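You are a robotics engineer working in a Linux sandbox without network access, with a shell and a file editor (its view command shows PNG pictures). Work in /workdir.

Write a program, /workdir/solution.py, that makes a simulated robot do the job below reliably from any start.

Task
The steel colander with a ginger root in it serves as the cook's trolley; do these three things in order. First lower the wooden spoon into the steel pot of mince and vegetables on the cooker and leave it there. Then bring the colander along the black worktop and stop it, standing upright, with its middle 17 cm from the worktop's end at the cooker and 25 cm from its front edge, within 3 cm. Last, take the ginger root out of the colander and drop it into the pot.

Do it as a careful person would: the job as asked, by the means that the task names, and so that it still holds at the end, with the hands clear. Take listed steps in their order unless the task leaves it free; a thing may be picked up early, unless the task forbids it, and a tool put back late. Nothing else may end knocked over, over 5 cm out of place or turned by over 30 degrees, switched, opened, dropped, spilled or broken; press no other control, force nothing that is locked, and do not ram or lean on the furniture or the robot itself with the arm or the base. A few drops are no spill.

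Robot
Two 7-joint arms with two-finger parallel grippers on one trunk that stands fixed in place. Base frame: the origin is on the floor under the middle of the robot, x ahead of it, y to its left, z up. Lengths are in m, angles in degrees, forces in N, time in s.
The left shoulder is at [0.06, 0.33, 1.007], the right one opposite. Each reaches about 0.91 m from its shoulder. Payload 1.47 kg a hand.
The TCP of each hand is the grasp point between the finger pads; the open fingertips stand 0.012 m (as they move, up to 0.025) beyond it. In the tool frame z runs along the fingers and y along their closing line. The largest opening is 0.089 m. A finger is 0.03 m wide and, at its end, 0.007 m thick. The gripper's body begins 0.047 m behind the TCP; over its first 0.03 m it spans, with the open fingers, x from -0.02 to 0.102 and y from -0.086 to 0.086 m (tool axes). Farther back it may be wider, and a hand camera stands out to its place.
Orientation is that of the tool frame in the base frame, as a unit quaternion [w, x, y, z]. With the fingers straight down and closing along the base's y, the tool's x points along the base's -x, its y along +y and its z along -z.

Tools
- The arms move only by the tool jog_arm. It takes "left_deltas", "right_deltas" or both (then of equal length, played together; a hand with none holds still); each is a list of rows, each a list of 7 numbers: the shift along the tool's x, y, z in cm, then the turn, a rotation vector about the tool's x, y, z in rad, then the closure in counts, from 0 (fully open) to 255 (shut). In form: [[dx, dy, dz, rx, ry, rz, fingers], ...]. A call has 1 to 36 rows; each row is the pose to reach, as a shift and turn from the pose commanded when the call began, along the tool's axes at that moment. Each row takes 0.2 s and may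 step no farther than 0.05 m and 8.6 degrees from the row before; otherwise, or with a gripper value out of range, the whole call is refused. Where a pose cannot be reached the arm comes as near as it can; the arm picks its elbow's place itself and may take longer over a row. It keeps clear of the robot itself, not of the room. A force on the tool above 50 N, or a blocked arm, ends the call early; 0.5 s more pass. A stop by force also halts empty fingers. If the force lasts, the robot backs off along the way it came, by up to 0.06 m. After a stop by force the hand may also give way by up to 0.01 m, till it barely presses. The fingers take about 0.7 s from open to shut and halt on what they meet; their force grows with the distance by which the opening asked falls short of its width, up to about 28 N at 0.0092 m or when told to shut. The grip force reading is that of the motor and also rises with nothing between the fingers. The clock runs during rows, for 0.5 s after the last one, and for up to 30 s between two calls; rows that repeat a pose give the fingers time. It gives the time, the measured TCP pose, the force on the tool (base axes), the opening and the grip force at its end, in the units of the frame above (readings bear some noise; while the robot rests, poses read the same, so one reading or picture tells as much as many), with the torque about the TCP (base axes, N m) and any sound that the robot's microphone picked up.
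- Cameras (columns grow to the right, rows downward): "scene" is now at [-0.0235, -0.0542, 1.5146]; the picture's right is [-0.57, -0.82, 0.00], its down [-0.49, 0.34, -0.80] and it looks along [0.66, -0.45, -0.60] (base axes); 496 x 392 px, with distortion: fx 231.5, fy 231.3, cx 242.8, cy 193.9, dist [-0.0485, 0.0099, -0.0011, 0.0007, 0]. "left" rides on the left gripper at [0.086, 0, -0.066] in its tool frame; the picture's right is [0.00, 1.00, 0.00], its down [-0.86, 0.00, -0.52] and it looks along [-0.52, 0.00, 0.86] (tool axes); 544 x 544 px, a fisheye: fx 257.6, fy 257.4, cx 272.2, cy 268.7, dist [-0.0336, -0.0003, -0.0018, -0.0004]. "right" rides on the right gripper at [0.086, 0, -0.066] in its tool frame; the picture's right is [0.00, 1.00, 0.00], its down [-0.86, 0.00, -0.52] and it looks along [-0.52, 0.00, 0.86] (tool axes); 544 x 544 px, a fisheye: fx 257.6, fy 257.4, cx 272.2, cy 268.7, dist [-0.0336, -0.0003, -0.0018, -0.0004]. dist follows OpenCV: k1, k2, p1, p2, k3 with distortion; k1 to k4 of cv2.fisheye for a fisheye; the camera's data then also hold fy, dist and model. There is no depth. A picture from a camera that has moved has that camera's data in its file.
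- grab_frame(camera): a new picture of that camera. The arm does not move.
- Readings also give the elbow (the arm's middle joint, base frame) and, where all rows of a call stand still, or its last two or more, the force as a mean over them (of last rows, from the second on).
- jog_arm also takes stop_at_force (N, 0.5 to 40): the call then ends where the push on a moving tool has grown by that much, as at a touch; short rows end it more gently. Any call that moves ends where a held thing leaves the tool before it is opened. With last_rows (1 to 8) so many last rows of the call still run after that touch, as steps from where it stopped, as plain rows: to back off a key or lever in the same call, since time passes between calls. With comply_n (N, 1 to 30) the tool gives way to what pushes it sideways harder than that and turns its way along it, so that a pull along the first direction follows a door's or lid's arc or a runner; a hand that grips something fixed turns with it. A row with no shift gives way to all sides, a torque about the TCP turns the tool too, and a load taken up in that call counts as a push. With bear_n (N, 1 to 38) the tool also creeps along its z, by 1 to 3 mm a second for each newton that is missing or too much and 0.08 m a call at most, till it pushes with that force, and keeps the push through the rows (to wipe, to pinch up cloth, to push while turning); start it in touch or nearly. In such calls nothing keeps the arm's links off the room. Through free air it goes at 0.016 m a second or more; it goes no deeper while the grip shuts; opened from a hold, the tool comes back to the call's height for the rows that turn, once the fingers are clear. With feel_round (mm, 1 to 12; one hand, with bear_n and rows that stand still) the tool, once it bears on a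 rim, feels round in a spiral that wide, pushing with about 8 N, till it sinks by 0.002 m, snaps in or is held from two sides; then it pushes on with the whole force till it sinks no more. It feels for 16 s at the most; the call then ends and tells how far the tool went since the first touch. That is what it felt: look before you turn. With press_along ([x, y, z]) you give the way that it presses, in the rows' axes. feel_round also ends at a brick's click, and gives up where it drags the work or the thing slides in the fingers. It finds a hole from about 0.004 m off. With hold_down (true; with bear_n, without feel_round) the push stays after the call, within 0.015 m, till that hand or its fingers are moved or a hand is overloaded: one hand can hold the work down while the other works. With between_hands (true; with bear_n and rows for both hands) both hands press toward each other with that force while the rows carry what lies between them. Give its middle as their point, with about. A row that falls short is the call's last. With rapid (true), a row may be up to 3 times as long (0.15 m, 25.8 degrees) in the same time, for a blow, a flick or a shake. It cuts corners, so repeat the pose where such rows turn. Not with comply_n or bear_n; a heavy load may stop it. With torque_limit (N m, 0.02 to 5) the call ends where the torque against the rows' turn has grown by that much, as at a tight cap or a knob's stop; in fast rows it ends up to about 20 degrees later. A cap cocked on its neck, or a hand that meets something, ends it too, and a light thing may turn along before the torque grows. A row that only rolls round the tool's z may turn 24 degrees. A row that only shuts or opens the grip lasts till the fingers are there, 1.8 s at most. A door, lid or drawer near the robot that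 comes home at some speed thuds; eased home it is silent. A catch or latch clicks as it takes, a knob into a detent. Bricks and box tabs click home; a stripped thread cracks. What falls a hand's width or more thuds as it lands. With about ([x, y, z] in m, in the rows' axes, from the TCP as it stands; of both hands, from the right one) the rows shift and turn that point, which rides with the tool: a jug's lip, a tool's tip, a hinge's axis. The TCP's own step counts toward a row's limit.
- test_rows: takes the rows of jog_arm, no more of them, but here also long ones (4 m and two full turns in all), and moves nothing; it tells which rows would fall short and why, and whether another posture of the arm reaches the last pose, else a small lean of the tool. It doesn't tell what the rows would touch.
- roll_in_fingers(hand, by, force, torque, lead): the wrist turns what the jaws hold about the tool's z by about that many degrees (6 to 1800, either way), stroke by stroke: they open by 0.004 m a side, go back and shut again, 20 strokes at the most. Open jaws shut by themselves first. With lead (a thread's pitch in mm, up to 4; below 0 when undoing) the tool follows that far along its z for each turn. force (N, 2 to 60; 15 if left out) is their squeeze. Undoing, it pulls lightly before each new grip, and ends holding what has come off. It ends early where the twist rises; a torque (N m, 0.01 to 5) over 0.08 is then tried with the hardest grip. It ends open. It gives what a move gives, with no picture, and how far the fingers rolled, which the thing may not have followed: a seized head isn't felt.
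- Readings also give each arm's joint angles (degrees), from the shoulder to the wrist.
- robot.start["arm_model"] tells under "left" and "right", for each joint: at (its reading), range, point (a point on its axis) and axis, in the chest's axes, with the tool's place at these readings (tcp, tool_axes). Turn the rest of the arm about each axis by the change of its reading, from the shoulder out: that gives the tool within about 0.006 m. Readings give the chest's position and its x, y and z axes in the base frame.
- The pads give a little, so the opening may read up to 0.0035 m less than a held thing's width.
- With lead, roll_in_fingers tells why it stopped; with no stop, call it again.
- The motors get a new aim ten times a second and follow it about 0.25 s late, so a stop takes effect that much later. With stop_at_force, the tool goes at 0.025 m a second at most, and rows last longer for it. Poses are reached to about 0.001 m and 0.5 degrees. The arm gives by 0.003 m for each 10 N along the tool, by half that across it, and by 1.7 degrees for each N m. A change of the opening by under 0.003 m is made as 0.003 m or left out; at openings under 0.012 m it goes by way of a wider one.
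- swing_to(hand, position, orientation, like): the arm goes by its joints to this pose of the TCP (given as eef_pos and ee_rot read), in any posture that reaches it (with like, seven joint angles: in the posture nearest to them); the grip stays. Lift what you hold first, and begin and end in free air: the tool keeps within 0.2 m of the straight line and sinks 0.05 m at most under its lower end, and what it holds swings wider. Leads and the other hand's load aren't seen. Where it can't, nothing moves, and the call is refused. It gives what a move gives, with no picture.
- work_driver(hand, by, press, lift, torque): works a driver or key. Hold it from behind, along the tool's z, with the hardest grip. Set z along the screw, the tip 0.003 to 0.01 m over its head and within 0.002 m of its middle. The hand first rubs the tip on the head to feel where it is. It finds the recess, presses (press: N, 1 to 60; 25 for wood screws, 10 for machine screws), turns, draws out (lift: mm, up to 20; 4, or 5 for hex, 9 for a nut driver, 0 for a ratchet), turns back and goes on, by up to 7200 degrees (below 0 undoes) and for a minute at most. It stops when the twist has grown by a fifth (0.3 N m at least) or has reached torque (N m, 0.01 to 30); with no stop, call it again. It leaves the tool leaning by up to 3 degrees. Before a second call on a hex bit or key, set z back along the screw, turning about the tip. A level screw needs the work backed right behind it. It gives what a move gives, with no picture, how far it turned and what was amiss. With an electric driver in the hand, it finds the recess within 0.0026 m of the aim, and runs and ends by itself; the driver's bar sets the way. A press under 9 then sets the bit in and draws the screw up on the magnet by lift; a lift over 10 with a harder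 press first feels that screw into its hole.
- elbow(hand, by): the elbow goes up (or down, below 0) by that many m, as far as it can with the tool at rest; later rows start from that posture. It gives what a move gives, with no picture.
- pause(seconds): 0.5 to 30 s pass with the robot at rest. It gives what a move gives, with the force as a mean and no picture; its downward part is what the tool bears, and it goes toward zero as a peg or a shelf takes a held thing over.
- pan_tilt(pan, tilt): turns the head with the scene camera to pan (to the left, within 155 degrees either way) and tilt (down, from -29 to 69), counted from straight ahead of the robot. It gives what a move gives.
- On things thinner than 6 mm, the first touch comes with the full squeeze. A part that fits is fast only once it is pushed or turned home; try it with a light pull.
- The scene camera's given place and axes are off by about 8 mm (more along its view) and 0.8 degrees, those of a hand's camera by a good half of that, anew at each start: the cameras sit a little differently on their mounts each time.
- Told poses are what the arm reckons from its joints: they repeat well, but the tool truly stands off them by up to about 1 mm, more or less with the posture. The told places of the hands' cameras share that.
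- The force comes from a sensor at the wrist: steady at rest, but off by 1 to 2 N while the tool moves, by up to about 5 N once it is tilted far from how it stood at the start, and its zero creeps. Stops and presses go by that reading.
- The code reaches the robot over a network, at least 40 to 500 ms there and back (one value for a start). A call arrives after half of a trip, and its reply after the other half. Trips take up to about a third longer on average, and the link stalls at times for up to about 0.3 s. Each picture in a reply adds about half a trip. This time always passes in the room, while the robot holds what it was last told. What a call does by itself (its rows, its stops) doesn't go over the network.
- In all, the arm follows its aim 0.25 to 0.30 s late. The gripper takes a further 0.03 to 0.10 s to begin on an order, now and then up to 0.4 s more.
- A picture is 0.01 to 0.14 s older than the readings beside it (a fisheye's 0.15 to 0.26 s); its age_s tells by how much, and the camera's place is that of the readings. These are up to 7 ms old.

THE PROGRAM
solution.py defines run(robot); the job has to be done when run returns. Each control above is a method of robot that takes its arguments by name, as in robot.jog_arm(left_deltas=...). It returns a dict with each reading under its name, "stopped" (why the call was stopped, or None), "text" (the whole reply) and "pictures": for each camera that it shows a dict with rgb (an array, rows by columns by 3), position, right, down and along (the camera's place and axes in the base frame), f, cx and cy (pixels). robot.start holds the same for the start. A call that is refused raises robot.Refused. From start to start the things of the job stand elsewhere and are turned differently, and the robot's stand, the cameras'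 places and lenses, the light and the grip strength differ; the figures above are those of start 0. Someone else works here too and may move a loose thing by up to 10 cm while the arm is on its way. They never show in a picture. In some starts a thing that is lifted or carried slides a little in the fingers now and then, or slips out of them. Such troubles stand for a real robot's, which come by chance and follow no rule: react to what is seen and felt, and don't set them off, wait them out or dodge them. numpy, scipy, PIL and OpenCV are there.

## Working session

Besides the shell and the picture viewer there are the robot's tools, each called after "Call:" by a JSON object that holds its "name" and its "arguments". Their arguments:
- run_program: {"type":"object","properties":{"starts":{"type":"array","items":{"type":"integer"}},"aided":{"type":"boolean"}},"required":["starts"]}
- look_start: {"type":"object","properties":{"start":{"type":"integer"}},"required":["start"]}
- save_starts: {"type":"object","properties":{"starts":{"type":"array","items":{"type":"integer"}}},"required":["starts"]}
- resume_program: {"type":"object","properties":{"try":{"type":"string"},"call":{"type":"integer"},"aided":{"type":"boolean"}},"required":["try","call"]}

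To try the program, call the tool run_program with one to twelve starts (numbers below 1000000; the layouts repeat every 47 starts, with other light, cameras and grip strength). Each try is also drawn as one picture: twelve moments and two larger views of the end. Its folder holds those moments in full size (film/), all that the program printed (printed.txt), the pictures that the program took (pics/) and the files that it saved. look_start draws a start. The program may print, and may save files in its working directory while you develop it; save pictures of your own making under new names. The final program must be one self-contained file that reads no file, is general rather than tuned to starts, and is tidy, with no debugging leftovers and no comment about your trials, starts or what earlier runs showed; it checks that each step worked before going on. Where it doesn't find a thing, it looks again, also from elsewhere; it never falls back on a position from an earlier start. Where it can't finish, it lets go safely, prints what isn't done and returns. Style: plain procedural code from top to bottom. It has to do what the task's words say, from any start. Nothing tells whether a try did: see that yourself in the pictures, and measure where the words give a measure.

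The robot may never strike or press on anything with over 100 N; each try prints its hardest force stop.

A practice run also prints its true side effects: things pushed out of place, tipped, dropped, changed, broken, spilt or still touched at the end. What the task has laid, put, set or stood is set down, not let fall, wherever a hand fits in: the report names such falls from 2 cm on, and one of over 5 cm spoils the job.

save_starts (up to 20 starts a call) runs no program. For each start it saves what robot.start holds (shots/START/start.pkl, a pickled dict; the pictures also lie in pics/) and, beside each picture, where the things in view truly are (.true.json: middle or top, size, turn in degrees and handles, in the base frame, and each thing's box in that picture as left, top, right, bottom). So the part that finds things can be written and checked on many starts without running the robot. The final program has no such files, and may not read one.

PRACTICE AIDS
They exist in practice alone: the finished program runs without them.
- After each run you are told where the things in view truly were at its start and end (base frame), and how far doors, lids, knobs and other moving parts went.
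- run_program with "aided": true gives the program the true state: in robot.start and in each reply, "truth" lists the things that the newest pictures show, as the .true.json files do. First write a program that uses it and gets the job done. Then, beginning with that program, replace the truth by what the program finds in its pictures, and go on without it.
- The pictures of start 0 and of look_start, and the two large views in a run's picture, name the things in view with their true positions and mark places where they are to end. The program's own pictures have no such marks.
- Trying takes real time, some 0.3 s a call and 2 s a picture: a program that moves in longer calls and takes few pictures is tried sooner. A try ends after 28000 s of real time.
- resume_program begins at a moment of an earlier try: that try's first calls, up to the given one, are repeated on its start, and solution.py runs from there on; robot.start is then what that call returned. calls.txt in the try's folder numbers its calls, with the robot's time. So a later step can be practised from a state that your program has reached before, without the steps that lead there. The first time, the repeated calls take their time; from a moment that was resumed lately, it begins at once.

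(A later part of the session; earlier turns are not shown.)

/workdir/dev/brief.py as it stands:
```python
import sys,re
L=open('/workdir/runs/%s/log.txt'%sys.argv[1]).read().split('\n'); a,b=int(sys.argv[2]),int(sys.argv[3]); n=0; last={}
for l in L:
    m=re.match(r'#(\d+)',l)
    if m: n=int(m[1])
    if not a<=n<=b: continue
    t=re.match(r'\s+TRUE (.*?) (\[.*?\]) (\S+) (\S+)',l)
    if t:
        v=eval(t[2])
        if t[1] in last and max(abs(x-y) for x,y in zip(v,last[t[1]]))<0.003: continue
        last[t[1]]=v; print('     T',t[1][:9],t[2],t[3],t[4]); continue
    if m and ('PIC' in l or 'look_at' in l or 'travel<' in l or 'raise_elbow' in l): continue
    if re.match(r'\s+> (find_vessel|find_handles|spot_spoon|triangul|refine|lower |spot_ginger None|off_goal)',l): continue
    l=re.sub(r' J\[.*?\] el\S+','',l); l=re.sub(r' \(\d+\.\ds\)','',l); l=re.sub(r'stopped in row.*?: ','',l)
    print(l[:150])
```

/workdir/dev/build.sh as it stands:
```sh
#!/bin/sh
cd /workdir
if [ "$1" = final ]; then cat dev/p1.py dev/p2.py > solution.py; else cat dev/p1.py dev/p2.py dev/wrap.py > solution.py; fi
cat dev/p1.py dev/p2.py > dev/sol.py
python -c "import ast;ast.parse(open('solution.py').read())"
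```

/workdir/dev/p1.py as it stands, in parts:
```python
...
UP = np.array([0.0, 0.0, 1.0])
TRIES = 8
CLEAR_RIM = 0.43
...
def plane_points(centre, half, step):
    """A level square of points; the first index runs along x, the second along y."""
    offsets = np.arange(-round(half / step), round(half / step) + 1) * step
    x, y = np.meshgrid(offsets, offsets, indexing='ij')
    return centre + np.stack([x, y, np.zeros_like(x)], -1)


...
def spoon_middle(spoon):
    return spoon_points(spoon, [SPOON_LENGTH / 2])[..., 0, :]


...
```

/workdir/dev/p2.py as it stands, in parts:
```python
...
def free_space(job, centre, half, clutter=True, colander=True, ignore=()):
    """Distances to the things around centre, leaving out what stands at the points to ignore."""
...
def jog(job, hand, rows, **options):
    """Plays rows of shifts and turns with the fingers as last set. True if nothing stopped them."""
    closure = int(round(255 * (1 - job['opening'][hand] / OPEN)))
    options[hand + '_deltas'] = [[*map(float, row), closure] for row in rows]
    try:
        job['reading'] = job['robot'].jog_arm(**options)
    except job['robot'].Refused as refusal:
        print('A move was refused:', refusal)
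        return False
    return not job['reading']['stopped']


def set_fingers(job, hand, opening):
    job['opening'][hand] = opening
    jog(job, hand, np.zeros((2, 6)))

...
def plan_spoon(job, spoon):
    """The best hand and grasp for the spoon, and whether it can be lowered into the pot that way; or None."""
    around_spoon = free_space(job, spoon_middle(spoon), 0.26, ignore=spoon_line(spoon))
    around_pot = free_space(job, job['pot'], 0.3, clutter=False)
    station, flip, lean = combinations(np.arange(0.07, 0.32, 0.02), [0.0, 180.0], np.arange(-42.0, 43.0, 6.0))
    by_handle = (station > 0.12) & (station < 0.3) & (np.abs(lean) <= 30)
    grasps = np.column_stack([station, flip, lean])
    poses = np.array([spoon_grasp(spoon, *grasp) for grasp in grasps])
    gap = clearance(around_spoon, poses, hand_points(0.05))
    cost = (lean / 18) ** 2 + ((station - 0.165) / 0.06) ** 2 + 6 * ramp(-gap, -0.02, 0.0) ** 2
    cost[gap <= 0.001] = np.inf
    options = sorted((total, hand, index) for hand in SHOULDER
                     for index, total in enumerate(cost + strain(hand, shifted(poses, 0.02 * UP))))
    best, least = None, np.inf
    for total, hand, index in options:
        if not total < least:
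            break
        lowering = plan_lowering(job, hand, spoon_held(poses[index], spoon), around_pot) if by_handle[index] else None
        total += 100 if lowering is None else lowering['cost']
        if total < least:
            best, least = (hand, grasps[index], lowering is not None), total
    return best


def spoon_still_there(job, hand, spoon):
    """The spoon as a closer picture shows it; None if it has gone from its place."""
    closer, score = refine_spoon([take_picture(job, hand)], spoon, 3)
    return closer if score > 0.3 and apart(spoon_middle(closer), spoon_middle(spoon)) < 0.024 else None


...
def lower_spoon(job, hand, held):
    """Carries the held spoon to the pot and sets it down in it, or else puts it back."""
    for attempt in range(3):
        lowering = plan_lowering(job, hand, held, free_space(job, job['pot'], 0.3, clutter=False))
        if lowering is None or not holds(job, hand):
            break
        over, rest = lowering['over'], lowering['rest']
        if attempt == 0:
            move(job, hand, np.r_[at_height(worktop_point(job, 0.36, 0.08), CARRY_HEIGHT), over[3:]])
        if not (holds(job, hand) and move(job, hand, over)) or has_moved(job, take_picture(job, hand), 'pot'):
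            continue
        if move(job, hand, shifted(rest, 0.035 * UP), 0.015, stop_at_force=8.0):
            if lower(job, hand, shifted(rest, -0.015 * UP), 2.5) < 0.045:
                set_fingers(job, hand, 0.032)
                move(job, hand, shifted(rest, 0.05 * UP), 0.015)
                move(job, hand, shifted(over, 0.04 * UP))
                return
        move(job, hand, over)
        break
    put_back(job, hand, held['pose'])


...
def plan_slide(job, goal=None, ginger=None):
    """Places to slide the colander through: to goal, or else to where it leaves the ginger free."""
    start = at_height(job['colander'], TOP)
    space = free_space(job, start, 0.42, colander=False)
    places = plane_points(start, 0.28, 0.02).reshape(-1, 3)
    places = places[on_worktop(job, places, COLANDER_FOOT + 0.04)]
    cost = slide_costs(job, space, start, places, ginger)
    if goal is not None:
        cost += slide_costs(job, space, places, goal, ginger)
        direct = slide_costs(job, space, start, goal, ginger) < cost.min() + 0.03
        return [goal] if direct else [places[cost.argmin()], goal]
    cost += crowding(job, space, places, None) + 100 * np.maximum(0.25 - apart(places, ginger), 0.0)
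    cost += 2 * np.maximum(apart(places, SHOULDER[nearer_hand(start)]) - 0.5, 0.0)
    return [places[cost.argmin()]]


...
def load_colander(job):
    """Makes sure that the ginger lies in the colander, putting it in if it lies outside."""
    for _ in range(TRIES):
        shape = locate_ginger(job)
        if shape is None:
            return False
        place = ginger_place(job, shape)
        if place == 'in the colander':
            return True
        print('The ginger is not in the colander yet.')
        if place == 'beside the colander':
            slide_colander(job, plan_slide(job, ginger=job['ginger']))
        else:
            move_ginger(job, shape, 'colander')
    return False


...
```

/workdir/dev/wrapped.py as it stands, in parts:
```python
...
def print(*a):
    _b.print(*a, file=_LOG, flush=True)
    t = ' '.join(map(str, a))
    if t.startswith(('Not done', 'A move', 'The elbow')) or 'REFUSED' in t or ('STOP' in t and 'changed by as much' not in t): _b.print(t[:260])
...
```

```bash
cd /workdir/dev; python - <<'EOF'
s=open('p2.py').read()
def rep(a,b,n=1):
    global s
    assert s.count(a)==n,(a,s.count(a)); s=s.replace(a,b)
rep('''        print('A move was refused:', refusal)
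        return False
    return not job['reading']['stopped']
''','''        print('A move was refused:', refusal)
        return False
    stopped = job['reading']['stopped']
    if stopped and 'left the tool' in stopped:
        print('What the hand held slipped out.')
        job['reading'] = job['robot'].pause(seconds=0.5)
    return not stopped
''')
rep('''    by_handle = (station > 0.12) & (station < 0.3) & (np.abs(lean) <= 30)
''','')
rep('''    cost[gap <= 0.001] = np.inf
''','''    cost[gap <= 0.001] = np.inf
    by_handle = (station > 0.12) & (station < 0.3) & (np.abs(lean) <= 30) & (gap > 0.008)
''')
rep("spoon_middle(spoon)) < 0.024 else None","spoon_middle(spoon)) < 0.032 else None")
rep('''    space = free_space(job, start, 0.42, colander=False)
    places = plane_points(start, 0.28, 0.02).reshape(-1, 3)''','''    space = free_space(job, start, 0.52, colander=False)
    places = plane_points(start, 0.38, 0.02).reshape(-1, 3)''')
rep('''    """Makes sure that the ginger lies in the colander, putting it in if it lies outside."""
    for _ in range(TRIES):''','''    """Makes sure that the ginger lies in the colander, putting it in if it lies outside."""
    for attempt in range(TRIES):''')
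rep('''        print('The ginger is not in the colander yet.')
''','''        if attempt == 0:
            print('The ginger lies outside the colander, so it is put in first.')
''')
open('p2.py','w').write(s)
s=open('p1.py').read()
rep("TRIES = 8","TRIES = 12")
open('p1.py','w').write(s)
EOF
sh build.sh final; cd ..; awk 'length>120{print FILENAME": "FNR": "length}' solution.py
```

```text
(no output)
```

Call:
{"name": "run_program", "arguments": {"starts": [300,1001,1002,1003,1004,1005,1006,1007,1008,1009]}}

```text
start 300: the program ran to its end; ended at 283 s after 119 calls; force stops 0; side effects: none; picture: runs/022_start300/film.png
truly, at the start (base frame, m): wooden spoon middle [0.378, -0.389, 0.926], turned 161.0 degrees; steel pot middle [0.754, -0.113, 0.991], turned -150.0 degrees; colander middle [0.38, -0.63, 0.982], turned -90.0 degrees; black worktop top [0.59, -1.11, 0.92], turned -90.0 degrees; ginger root middle [0.47, -0.63, 0.934], turned -90.0 degrees; medium burner cap middle [0.492, -0.119, 0.919], turned -90.0 degrees; small burner cap middle [0.492, 0.167, 0.919], turned -90.0 degrees; oven temperature knob middle [0.323, 0.068, 0.828], turned to 0.0 degrees (shut 0.0, open 270.0); back right burner knob middle [0.323, -0.145, 0.828], turned to 0.0 degrees (shut 0.0, open 170.0); pan support middle [0.615, -0.122, 0.918], turned -90.0 degrees
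truly, at the end (base frame, m): wooden spoon middle [0.758, -0.184, 1.028], turned 112.0 degrees; steel pot middle [0.754, -0.113, 0.991], turned -150.0 degrees; colander middle [0.483, -0.466, 0.982], turned -90.0 degrees; black worktop top [0.59, -1.11, 0.92], turned -90.0 degrees; ginger root middle [0.813, -0.108, 0.992], turned 18.0 degrees
truly, parts that move: oven temperature knob turns from 0 (shut) to 270 (open) degrees: 0 at the start, 0 to 0 on the way, 0 at the end; back right burner knob turns from 0 (shut) to 170 (open) degrees: 0 at the start, 0 to 0 on the way, 0 at the end; back left burner knob turns from 0 (shut) to 170 (open) degrees: 0 at the start, 0 to 0 on the way, 0 at the end; front right burner knob turns from 0 (shut) to 170 (open) degrees: 0 at the start, 0 to 0 on the way, 0 at the end; top drawer slides from 0 (shut) to 475 (open) mm: 0 at the start, 0 to 0 on the way, 0 at the end; second drawer slides from 0 (shut) to 475 (open) mm: 0 at the start, 0 to 0 on the way, 0 at the end
The spoon is in the pot.
The ginger lies outside the colander, so it is put in first.
The colander stands at its place with the ginger.
The ginger is in the pot.
The job is done.

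start 1001: the program ran to its end; ended at 309 s after 135 calls; force stops 0; side effects: none; picture: runs/022_start1001/film.png
truly, at the start (base frame, m): wooden spoon middle [0.36, -0.346, 0.926], turned 167.0 degrees; steel pot middle [0.704, -0.113, 0.991], turned -150.0 degrees; colander middle [0.33, -0.63, 0.982], turned -90.0 degrees; ginger root middle [0.42, -0.63, 0.934], turned -90.0 degrees; medium burner cap middle [0.442, -0.119, 0.919], turned -90.0 degrees; jar lid middle [0.505, -0.675, 1.02], turned -130.0 degrees; pan support middle [0.564, -0.122, 0.918], turned -90.0 degrees; garlic paste jar middle [0.505, -0.675, 0.971], turned -130.0 degrees; small burner cap middle [0.442, 0.167, 0.919], turned -90.0 degrees; lid middle [0.505, -0.83, 1.187], turned -120.0 degrees; pan support middle [0.565, 0.165, 0.918], turned -90.0 degrees; back right burner knob middle [0.273, -0.145, 0.828], turned to 0.0 degrees (shut 0.0, open 170.0); oven temperature knob middle [0.273, 0.068, 0.828], turned to 0.0 degrees (shut 0.0, open 270.0); sunflower oil bottle middle [0.505, -0.83, 1.056], turned -120.0 degrees
truly, at the end (base frame, m): wooden spoon middle [0.705, -0.188, 1.029], turned 111.0 degrees; steel pot middle [0.704, -0.113, 0.991], turned -150.0 degrees; colander middle [0.434, -0.465, 0.982], turned -90.0 degrees; ginger root middle [0.745, -0.094, 0.991], turned -168.0 degrees; jar lid middle [0.505, -0.675, 1.02], turned -130.0 degrees; small burner cap middle [0.442, 0.167, 0.919], turned -90.0 degrees
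truly, parts that move: back right burner knob turns from 0 (shut) to 170 (open) degrees: 0 at the start, 0 to 0 on the way, 0 at the end; oven temperature knob turns from 0 (shut) to 270 (open) degrees: 0 at the start, 0 to 0 on the way, 0 at the end; front right burner knob turns from 0 (shut) to 170 (open) degrees: 0 at the start, 0 to 0 on the way, 0 at the end; second drawer slides from 0 (shut) to 475 (open) mm: 0 at the start, 0 to 0 on the way, 0 at the end; socket switch turns from -7 (shut) to 7 (open) degrees: -7 at the start, -7 to -7 on the way, -7 at the end; second socket switch turns from -7 (shut) to 7 (open) degrees: 7 at the start, 7 to 7 on the way, 7 at the end; cooker switch turns from -9 (shut) to 9 (open) degrees: 9 at the start, 9 to 9 on the way, 9 at the end
The spoon is in the pot.
The ginger lies outside the colander, so it is put in first.
The colander stands at its place with the ginger.
The ginger is in the pot.
The job is done.

start 1002: the program ran to its end; ended at 314 s after 141 calls; force stops 0; side effects: none; picture: runs/022_start1002/film.png
truly, at the start (base frame, m): wooden spoon middle [0.456, -0.339, 0.926], turned -1.0 degrees; steel pot middle [0.704, -0.113, 0.991], turned -150.0 degrees; colander middle [0.33, -0.63, 0.982], turned -90.0 degrees; ginger root middle [0.42, -0.63, 0.934], turned -90.0 degrees; medium burner cap middle [0.442, -0.119, 0.919], turned -90.0 degrees; small burner cap middle [0.442, 0.167, 0.919], turned -90.0 degrees; pan support middle [0.565, -0.122, 0.918], turned -90.0 degrees; oven temperature knob middle [0.273, 0.068, 0.828], turned to 0.0 degrees (shut 0.0, open 270.0); pan support middle [0.564, 0.166, 0.918], turned -90.0 degrees; back right burner knob middle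 [0.273, -0.145, 0.828], turned to 0.0 degrees (shut 0.0, open 170.0)
truly, at the end (base frame, m): wooden spoon middle [0.672, -0.048, 1.031], turned -62.0 degrees; steel pot middle [0.704, -0.113, 0.991], turned -150.0 degrees; colander middle [0.438, -0.465, 0.982], turned -90.0 degrees; ginger root middle [0.669, -0.161, 0.986], turned -135.0 degrees; jar lid middle [0.505, -0.675, 1.02], turned -130.0 degrees; small burner cap middle [0.442, 0.167, 0.919], turned -90.0 degrees
truly, parts that move: oven temperature knob turns from 0 (shut) to 270 (open) degrees: 0 at the start, 0 to 0 on the way, 0 at the end; back right burner knob turns from 0 (shut) to 170 (open) degrees: 0 at the start, 0 to 0 on the way, 0 at the end; back left burner knob turns from 0 (shut) to 170 (open) degrees: 0 at the start, 0 to 0 on the way, 0 at the end; front right burner knob turns from 0 (shut) to 170 (open) degrees: 0 at the start, 0 to 0 on the way, 0 at the end; top drawer slides from 0 (shut) to 475 (open) mm: 0 at the start, 0 to 0 on the way, 0 at the end; second drawer slides from 0 (shut) to 475 (open) mm: 0 at the start, 0 to 0 on the way, 0 at the end; third drawer slides from 0 (shut) to 475 (open) mm: 0 at the start, 0 to 0 on the way, 0 at the end; cooker switch turns from -9 (shut) to 9 (open) degrees: 9 at the start, 9 to 9 on the way, 9 at the end
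The spoon is in the pot.
The ginger lies outside the colander, so it is put in first.
What the hand held slipped out.
The colander stands at its place with the ginger.
The ginger is in the pot.
The job is done.

start 1003: the program ran to its end; ended at 374 s after 158 calls; force stops 0; side effects: none; picture: runs/022_start1003/film.png
truly, at the start (base frame, m): wooden spoon middle [0.476, -0.375, 0.926], turned 176.0 degrees; steel pot middle [0.704, -0.163, 0.991], turned -150.0 degrees; colander middle [0.33, -0.68, 0.982], turned -90.0 degrees; ginger root middle [0.42, -0.68, 0.934], turned -90.0 degrees; small burner cap middle [0.442, 0.117, 0.919], turned -90.0 degrees; medium burner cap middle [0.442, -0.169, 0.919], turned -90.0 degrees; oven temperature knob middle [0.273, 0.018, 0.828], turned to 0.0 degrees (shut 0.0, open 270.0); pan support middle [0.565, 0.115, 0.918], turned -90.0 degrees; pan support middle [0.564, -0.172, 0.918], turned -90.0 degrees; back left burner knob middle [0.273, 0.14, 0.828], turned to 0.0 degrees (shut 0.0, open 170.0)
truly, at the end (base frame, m): wooden spoon middle [0.693, -0.232, 1.027], turned 101.0 degrees; steel pot middle [0.704, -0.163, 0.991], turned -150.0 degrees; colander middle [0.436, -0.511, 0.982], turned -96.0 degrees; ginger root middle [0.749, -0.171, 0.993], turned 17.0 degrees; medium burner cap middle [0.442, -0.169, 0.919], turned -90.0 degrees
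truly, parts that move: oven temperature knob turns from 0 (shut) to 270 (open) degrees: 0 at the start, 0 to 0 on the way, 0 at the end; back left burner knob turns from 0 (shut) to 170 (open) degrees: 0 at the start, 0 to 0 on the way, 0 at the end; front right burner knob turns from 0 (shut) to 170 (open) degrees: 0 at the start, 0 to 0 on the way, 0 at the end; back right burner knob turns from 0 (shut) to 170 (open) degrees: 0 at the start, 0 to 0 on the way, 0 at the end; cooker switch turns from -9 (shut) to 9 (open) degrees: 9 at the start, 9 to 9 on the way, 9 at the end
The spoon is in the pot.
The ginger lies outside the colander, so it is put in first.
What the hand held slipped out.
The colander stands at its place with the ginger.
The ginger is in the pot.
The job is done.

start 1004: the program ran to its end; ended at 317 s after 121 calls; force stops 0; side effects: none; picture: runs/022_start1004/film.png
truly, at the start (base frame, m): wooden spoon middle [0.376, -0.343, 0.926], turned 15.0 degrees; steel pot middle [0.704, -0.113, 0.991], turned -150.0 degrees; colander middle [0.33, -0.63, 0.982], turned -90.0 degrees; ginger root middle [0.42, -0.63, 0.934], turned -90.0 degrees; medium burner cap middle [0.442, -0.119, 0.919], turned -90.0 degrees; pan support middle [0.565, -0.122, 0.918], turned -90.0 degrees; small burner cap middle [0.442, 0.167, 0.919], turned -90.0 degrees; back right burner knob middle [0.273, -0.145, 0.828], turned to 0.0 degrees (shut 0.0, open 170.0); oven temperature knob middle [0.273, 0.068, 0.828], turned to 0.0 degrees (shut 0.0, open 270.0); front right burner knob middle [0.273, -0.22, 0.828], turned to 0.0 degrees (shut 0.0, open 170.0)
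truly, at the end (base frame, m): wooden spoon middle [0.69, -0.196, 1.032], turned 101.0 degrees; steel pot middle [0.704, -0.113, 0.991], turned -150.0 degrees; colander middle [0.427, -0.467, 0.982], turned -90.0 degrees; ginger root middle [0.749, -0.116, 0.992], turned 14.0 degrees; jar lid middle [0.505, -0.675, 1.02], turned -130.0 degrees; small burner cap middle [0.442, 0.167, 0.919], turned -90.0 degrees
truly, parts that move: back right burner knob turns from 0 (shut) to 170 (open) degrees: 0 at the start, 0 to 0 on the way, 0 at the end; oven temperature knob turns from 0 (shut) to 270 (open) degrees: 0 at the start, 0 to 0 on the way, 0 at the end; front right burner knob turns from 0 (shut) to 170 (open) degrees: 0 at the start, 0 to 0 on the way, 0 at the end; top drawer slides from 0 (shut) to 475 (open) mm: 0 at the start, 0 to 0 on the way, 0 at the end; second drawer slides from 0 (shut) to 475 (open) mm: 0 at the start, 0 to 0 on the way, 0 at the end; third drawer slides from 0 (shut) to 475 (open) mm: 0 at the start, 0 to 0 on the way, 0 at the end
The spoon is in the pot.
The ginger lies outside the colander, so it is put in first.
The colander stands at its place with the ginger.
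The ginger is in the pot.
The job is done.

start 1005: the program ran to its end; ended at 340 s after 133 calls; force stops 0; side effects: none; picture: runs/022_start1005/film.png
truly, at the start (base frame, m): wooden spoon middle [0.378, -0.389, 0.926], turned 161.0 degrees; steel pot middle [0.754, -0.113, 0.991], turned -150.0 degrees; colander middle [0.38, -0.63, 0.982], turned -90.0 degrees; ginger root middle [0.47, -0.63, 0.934], turned -90.0 degrees; jar lid middle [0.555, -0.675, 1.02], turned -130.0 degrees; medium burner cap middle [0.492, -0.119, 0.919], turned -90.0 degrees; garlic paste jar middle [0.555, -0.675, 0.971], turned -130.0 degrees; lid middle [0.555, -0.83, 1.187], turned -120.0 degrees; back right burner knob middle [0.323, -0.145, 0.828], turned to 0.0 degrees (shut 0.0, open 170.0); oven temperature knob middle [0.323, 0.068, 0.828], turned to 0.0 degrees (shut 0.0, open 270.0); small burner cap middle [0.492, 0.167, 0.919], turned -90.0 degrees; pan support middle [0.615, -0.122, 0.918], turned -90.0 degrees; front right burner knob middle [0.323, -0.22, 0.828], turned to 0.0 degrees (shut 0.0, open 170.0)
truly, at the end (base frame, m): wooden spoon middle [0.756, -0.177, 1.024], turned 112.0 degrees; steel pot middle [0.754, -0.113, 0.991], turned -150.0 degrees; colander middle [0.486, -0.471, 0.982], turned -89.0 degrees; black worktop top [0.59, -1.11, 0.92], turned -90.0 degrees; ginger root middle [0.794, -0.076, 0.989], turned -35.0 degrees
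truly, parts that move: back right burner knob turns from 0 (shut) to 170 (open) degrees: 0 at the start, 0 to 0 on the way, 0 at the end; oven temperature knob turns from 0 (shut) to 270 (open) degrees: 0 at the start, 0 to 0 on the way, 0 at the end; front right burner knob turns from 0 (shut) to 170 (open) degrees: 0 at the start, 0 to 0 on the way, 0 at the end; back left burner knob turns from 0 (shut) to 170 (open) degrees: 0 at the start, 0 to 0 on the way, 0 at the end; top drawer slides from 0 (shut) to 475 (open) mm: 0 at the start, 0 to 0 on the way, 0 at the end; second drawer slides from 0 (shut) to 475 (open) mm: 0 at the start, 0 to 0 on the way, 0 at the end; third drawer slides from 0 (shut) to 475 (open) mm: 0 at the start, 0 to 0 on the way, 0 at the end; cooker switch turns from -9 (shut) to 9 (open) degrees: 9 at the start, 9 to 9 on the way, 9 at the end
The spoon is in the pot.
The ginger lies outside the colander, so it is put in first.
The colander stands at its place with the ginger.
The ginger is in the pot.
The job is done.

start 1006: the program ran to its end; ended at 529 s after 234 calls; force stops 0; side effects: none; picture: runs/022_start1006/film.png
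truly, at the start (base frame, m): wooden spoon middle [0.387, -0.457, 0.926], turned -170.0 degrees; steel pot middle [0.754, -0.163, 0.991], turned -150.0 degrees; colander middle [0.38, -0.68, 0.982], turned -90.0 degrees; black worktop top [0.59, -1.16, 0.92], turned -90.0 degrees; ginger root middle [0.47, -0.68, 0.934], turned -90.0 degrees; jar lid middle [0.555, -0.725, 1.02], turned -130.0 degrees; garlic paste jar middle [0.555, -0.725, 0.971], turned -130.0 degrees; small burner cap middle [0.492, 0.117, 0.919], turned -90.0 degrees; medium burner cap middle [0.492, -0.169, 0.919], turned -90.0 degrees; lid middle [0.555, -0.88, 1.187], turned -120.0 degrees; oven temperature knob middle [0.323, 0.018, 0.828], turned to 0.0 degrees (shut 0.0, open 270.0); back left burner knob middle [0.323, 0.14, 0.828], turned to 0.0 degrees (shut 0.0, open 170.0); sunflower oil bottle middle [0.555, -0.88, 1.056], turned -120.0 degrees; back right burner knob middle [0.323, -0.195, 0.828], turned to 0.0 degrees (shut 0.0, open 170.0); pan support middle [0.614, 0.116, 0.918], turned -90.0 degrees
truly, at the end (base frame, m): wooden spoon middle [0.736, -0.222, 1.024], turned 90.0 degrees; steel pot middle [0.754, -0.163, 0.991], turned -150.0 degrees; colander middle [0.485, -0.516, 0.982], turned -72.0 degrees; black worktop top [0.59, -1.16, 0.92], turned -90.0 degrees; ginger root middle [0.805, -0.169, 0.991], turned 64.0 degrees
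truly, parts that move: oven temperature knob turns from 0 (shut) to 270 (open) degrees: 0 at the start, 0 to 0 on the way, 0 at the end; back left burner knob turns from 0 (shut) to 170 (open) degrees: 0 at the start, 0 to 0 on the way, 0 at the end; back right burner knob turns from 0 (shut) to 170 (open) degrees: 0 at the start, 0 to 0 on the way, 0 at the end; front left burner knob turns from 0 (shut) to 170 (open) degrees: 0 at the start, 0 to 0 on the way, 0 at the end; front right burner knob turns from 0 (shut) to 170 (open) degrees: 0 at the start, 0 to 0 on the way, 0 at the end; top drawer slides from 0 (shut) to 475 (open) mm: 0 at the start, 0 to 0 on the way, 0 at the end; second drawer slides from 0 (shut) to 475 (open) mm: 0 at the start, 0 to 0 on the way, 0 at the end; cooker switch turns from -9 (shut) to 9 (open) degrees: 9 at the start, 9 to 9 on the way, 9 at the end
The spoon is in the pot.
The ginger lies outside the colander, so it is put in first.
What the hand held slipped out.
What the hand held slipped out.
What the hand held slipped out.
What the hand held slipped out.
What the hand held slipped out.
The colander stands at its place with the ginger.
The ginger is in the pot.
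The job is done.

start 1007: the program ran to its end; ended at 283 s after 120 calls; force stops 0; side effects: none; picture: runs/022_start1007/film.png
truly, at the start (base frame, m): wooden spoon middle [0.383, -0.346, 0.926], turned 168.0 degrees; steel pot middle [0.754, -0.113, 0.991], turned -150.0 degrees; colander middle [0.38, -0.63, 0.982], turned -90.0 degrees; black worktop top [0.59, -1.11, 0.92], turned -90.0 degrees; ginger root middle [0.47, -0.63, 0.934], turned -90.0 degrees; medium burner cap middle [0.492, -0.119, 0.919], turned -90.0 degrees; back right burner knob middle [0.323, -0.145, 0.828], turned to 0.0 degrees (shut 0.0, open 170.0); oven temperature knob middle [0.323, 0.068, 0.828], turned to 0.0 degrees (shut 0.0, open 270.0); small burner cap middle [0.492, 0.167, 0.919], turned -90.0 degrees; pan support middle [0.615, -0.122, 0.918], turned -90.0 degrees; front right burner knob middle [0.323, -0.22, 0.828], turned to 0.0 degrees (shut 0.0, open 170.0)
truly, at the end (base frame, m): wooden spoon middle [0.755, -0.189, 1.029], turned 110.0 degrees; steel pot middle [0.754, -0.113, 0.991], turned -150.0 degrees; colander middle [0.478, -0.461, 0.982], turned -90.0 degrees; black worktop top [0.59, -1.11, 0.92], turned -90.0 degrees; ginger root middle [0.806, -0.1, 0.991], turned -19.0 degrees
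truly, parts that move: back right burner knob turns from 0 (shut) to 170 (open) degrees: 0 at the start, 0 to 0 on the way, 0 at the end; oven temperature knob turns from 0 (shut) to 270 (open) degrees: 0 at the start, 0 to 0 on the way, 0 at the end; front right burner knob turns from 0 (shut) to 170 (open) degrees: 0 at the start, 0 to 0 on the way, 0 at the end; back left burner knob turns from 0 (shut) to 170 (open) degrees: 0 at the start, 0 to 0 on the way, 0 at the end; top drawer slides from 0 (shut) to 475 (open) mm: 0 at the start, 0 to 0 on the way, 0 at the end; second drawer slides from 0 (shut) to 475 (open) mm: 0 at the start, 0 to 0 on the way, 0 at the end; socket switch turns from -7 (shut) to 7 (open) degrees: -7 at the start, -7 to -7 on the way, -7 at the end; second socket switch turns from -7 (shut) to 7 (open) degrees: 7 at the start, 7 to 7 on the way, 7 at the end
The spoon is in the pot.
The ginger lies outside the colander, so it is put in first.
The colander stands at its place with the ginger.
The ginger is in the pot.
The job is done.

start 1008: the program ran to its end; ended at 414 s after 163 calls; force stops 0; side effects: none; picture: runs/022_start1008/film.png
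truly, at the start (base frame, m): wooden spoon middle [0.361, -0.407, 0.926], turned -178.0 degrees; steel pot middle [0.704, -0.113, 0.991], turned -150.0 degrees; colander middle [0.33, -0.63, 0.982], turned -90.0 degrees; black worktop top [0.54, -1.11, 0.92], turned -90.0 degrees; ginger root middle [0.42, -0.63, 0.934], turned -90.0 degrees; medium burner cap middle [0.442, -0.119, 0.919], turned -90.0 degrees; small burner cap middle [0.442, 0.167, 0.919], turned -90.0 degrees; pan support middle [0.564, -0.122, 0.918], turned -90.0 degrees; oven temperature knob middle [0.273, 0.068, 0.828], turned to 0.0 degrees (shut 0.0, open 270.0); back right burner knob middle [0.273, -0.145, 0.828], turned to 0.0 degrees (shut 0.0, open 170.0); pan support middle [0.565, 0.165, 0.918], turned -90.0 degrees
truly, at the end (base frame, m): wooden spoon middle [0.671, -0.055, 1.027], turned -62.0 degrees; steel pot middle [0.704, -0.113, 0.991], turned -150.0 degrees; colander middle [0.429, -0.463, 0.982], turned -84.0 degrees; black worktop top [0.54, -1.11, 0.92], turned -90.0 degrees; ginger root middle [0.646, -0.128, 0.988], turned 174.0 degrees; jar lid middle [0.505, -0.675, 1.02], turned -130.0 degrees; small burner cap middle [0.442, 0.167, 0.919], turned -90.0 degrees
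truly, parts that move: oven temperature knob turns from 0 (shut) to 270 (open) degrees: 0 at the start, 0 to 0 on the way, 0 at the end; back right burner knob turns from 0 (shut) to 170 (open) degrees: 0 at the start, 0 to 0 on the way, 0 at the end; back left burner knob turns from 0 (shut) to 170 (open) degrees: 0 at the start, 0 to 0 on the way, 0 at the end; front right burner knob turns from 0 (shut) to 170 (open) degrees: 0 at the start, 0 to 0 on the way, 0 at the end; top drawer slides from 0 (shut) to 475 (open) mm: 0 at the start, 0 to 0 on the way, 0 at the end; second drawer slides from 0 (shut) to 475 (open) mm: 0 at the start, 0 to 0 on the way, 0 at the end
The spoon is in the pot.
The ginger lies outside the colander, so it is put in first.
The colander stands at its place with the ginger.
The ginger is in the pot.
The job is done.

start 1009: the program ran to its end; ended at 329 s after 137 calls; force stops 0; side effects: none; picture: runs/022_start1009/film.png
truly, at the start (base frame, m): wooden spoon middle [0.589, -0.351, 0.926], turned -11.0 degrees; steel pot middle [0.754, -0.113, 0.991], turned -150.0 degrees; colander middle [0.38, -0.63, 0.982], turned -90.0 degrees; black worktop top [0.59, -1.11, 0.92], turned -90.0 degrees; ginger root middle [0.47, -0.63, 0.934], turned -90.0 degrees; medium burner cap middle [0.492, -0.119, 0.919], turned -90.0 degrees; back right burner knob middle [0.323, -0.145, 0.828], turned to 0.0 degrees (shut 0.0, open 170.0); small burner cap middle [0.492, 0.167, 0.919], turned -90.0 degrees; oven temperature knob middle [0.323, 0.068, 0.828], turned to 0.0 degrees (shut 0.0, open 270.0); pan support middle [0.614, -0.122, 0.918], turned -90.0 degrees; front right burner knob middle [0.323, -0.22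, 0.828], turned to 0.0 degrees (shut 0.0, open 170.0)
truly, at the end (base frame, m): wooden spoon middle [0.703, -0.066, 1.025], turned -63.0 degrees; steel pot middle [0.754, -0.113, 0.991], turned -150.0 degrees; colander middle [0.489, -0.465, 0.982], turned -90.0 degrees; black worktop top [0.59, -1.11, 0.92], turned -90.0 degrees; ginger root middle [0.803, -0.077, 0.99], turned -36.0 degrees
truly, parts that move: back right burner knob turns from 0 (shut) to 170 (open) degrees: 0 at the start, 0 to 0 on the way, 0 at the end; oven temperature knob turns from 0 (shut) to 270 (open) degrees: 0 at the start, 0 to 0 on the way, 0 at the end; front right burner knob turns from 0 (shut) to 170 (open) degrees: 0 at the start, 0 to 0 on the way, 0 at the end; back left burner knob turns from 0 (shut) to 170 (open) degrees: 0 at the start, 0 to 0 on the way, 0 at the end; top drawer slides from 0 (shut) to 475 (open) mm: 0 at the start, 0 to 0 on the way, 0 at the end; second drawer slides from 0 (shut) to 475 (open) mm: 0 at the start, 0 to 0 on the way, 0 at the end; cooker switch turns from -9 (shut) to 9 (open) degrees: 9 at the start, 9 to 9 on the way, 9 at the end
The spoon is in the pot.
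The ginger lies outside the colander, so it is put in first.
What the hand held slipped out.
The colander stands at its place with the ginger.
What the hand held slipped out.
The ginger is in the pot.
The job is done.
```

```bash
cd /workdir; cp solution.py dev/final_v5.py; cp dev/p1.py dev/p1_v5.py; cp dev/p2.py dev/p2_v5.py; sh dev/build.sh
```

```text
(no output)
```

Call:
{"name": "run_program", "arguments": {"starts": [1006], "aided": true}}

```text
start 1006: the program ran to its end; ended at 294 s after 125 calls; force stops 0; side effects: none; picture: runs/023_start1006/film.png
truly, at the start (base frame, m): wooden spoon middle [0.387, -0.457, 0.926], turned -170.0 degrees; steel pot middle [0.754, -0.163, 0.991], turned -150.0 degrees; colander middle [0.38, -0.68, 0.982], turned -90.0 degrees; black worktop top [0.59, -1.16, 0.92], turned -90.0 degrees; ginger root middle [0.47, -0.68, 0.934], turned -90.0 degrees; jar lid middle [0.555, -0.725, 1.02], turned -130.0 degrees; garlic paste jar middle [0.555, -0.725, 0.971], turned -130.0 degrees; small burner cap middle [0.492, 0.117, 0.919], turned -90.0 degrees; medium burner cap middle [0.492, -0.169, 0.919], turned -90.0 degrees; lid middle [0.555, -0.88, 1.187], turned -120.0 degrees; oven temperature knob middle [0.323, 0.018, 0.828], turned to 0.0 degrees (shut 0.0, open 270.0); back left burner knob middle [0.323, 0.14, 0.828], turned to 0.0 degrees (shut 0.0, open 170.0); sunflower oil bottle middle [0.555, -0.88, 1.056], turned -120.0 degrees; back right burner knob middle [0.323, -0.195, 0.828], turned to 0.0 degrees (shut 0.0, open 170.0); pan support middle [0.614, 0.116, 0.918], turned -90.0 degrees
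truly, at the end (base frame, m): wooden spoon middle [0.729, -0.106, 1.027], turned -61.0 degrees; steel pot middle [0.754, -0.163, 0.991], turned -150.0 degrees; colander middle [0.484, -0.515, 0.982], turned -73.0 degrees; black worktop top [0.59, -1.16, 0.92], turned -90.0 degrees; ginger root middle [0.687, -0.171, 0.987], turned 14.0 degrees
truly, parts that move: oven temperature knob turns from 0 (shut) to 270 (open) degrees: 0 at the start, 0 to 0 on the way, 0 at the end; back left burner knob turns from 0 (shut) to 170 (open) degrees: 0 at the start, 0 to 0 on the way, 0 at the end; back right burner knob turns from 0 (shut) to 170 (open) degrees: 0 at the start, 0 to 0 on the way, 0 at the end; front left burner knob turns from 0 (shut) to 170 (open) degrees: 0 at the start, 0 to 0 on the way, 0 at the end; front right burner knob turns from 0 (shut) to 170 (open) degrees: 0 at the start, 0 to 0 on the way, 0 at the end; top drawer slides from 0 (shut) to 475 (open) mm: 0 at the start, 0 to 0 on the way, 0 at the end; second drawer slides from 0 (shut) to 475 (open) mm: 0 at the start, 0 to 0 on the way, 0 at the end; third drawer slides from 0 (shut) to 475 (open) mm: 0 at the start, 0 to 0 on the way, 0 at the end
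```

```bash
cd /workdir; sh dev/build.sh final; cmp solution.py dev/final_v5.py && echo restored; python dev/brief.py 023_start1006 55 300 | grep -B2 -A3 "left th" | cut -c1-125 | head -50; python dev/ev2.py 023
```

```text
restored
023_start1006 pot moved 0 tilt 0 el 1.22 F 3 {'spoon': 1, 'gingerXs': 2, 'gingers': 6, 'slide': 2, 'ginger': 2} spoon drop [-1] []
```

```bash
cd /workdir && cmp solution.py dev/final_v5.py && echo SAME && python3 -m py_compile solution.py && echo COMPILES && wc -l solution.py && grep -n -i -E "truth|open\(|pickle|imwrite|\.save\(|np\.load" solution.py; ls; ls -d */ | head -40
```

```text
SAME
COMPILES
1291 solution.py
__pycache__
dev
pics
runs
shots
solution.py
start0
__pycache__/
dev/
pics/
runs/
shots/
start0/
```

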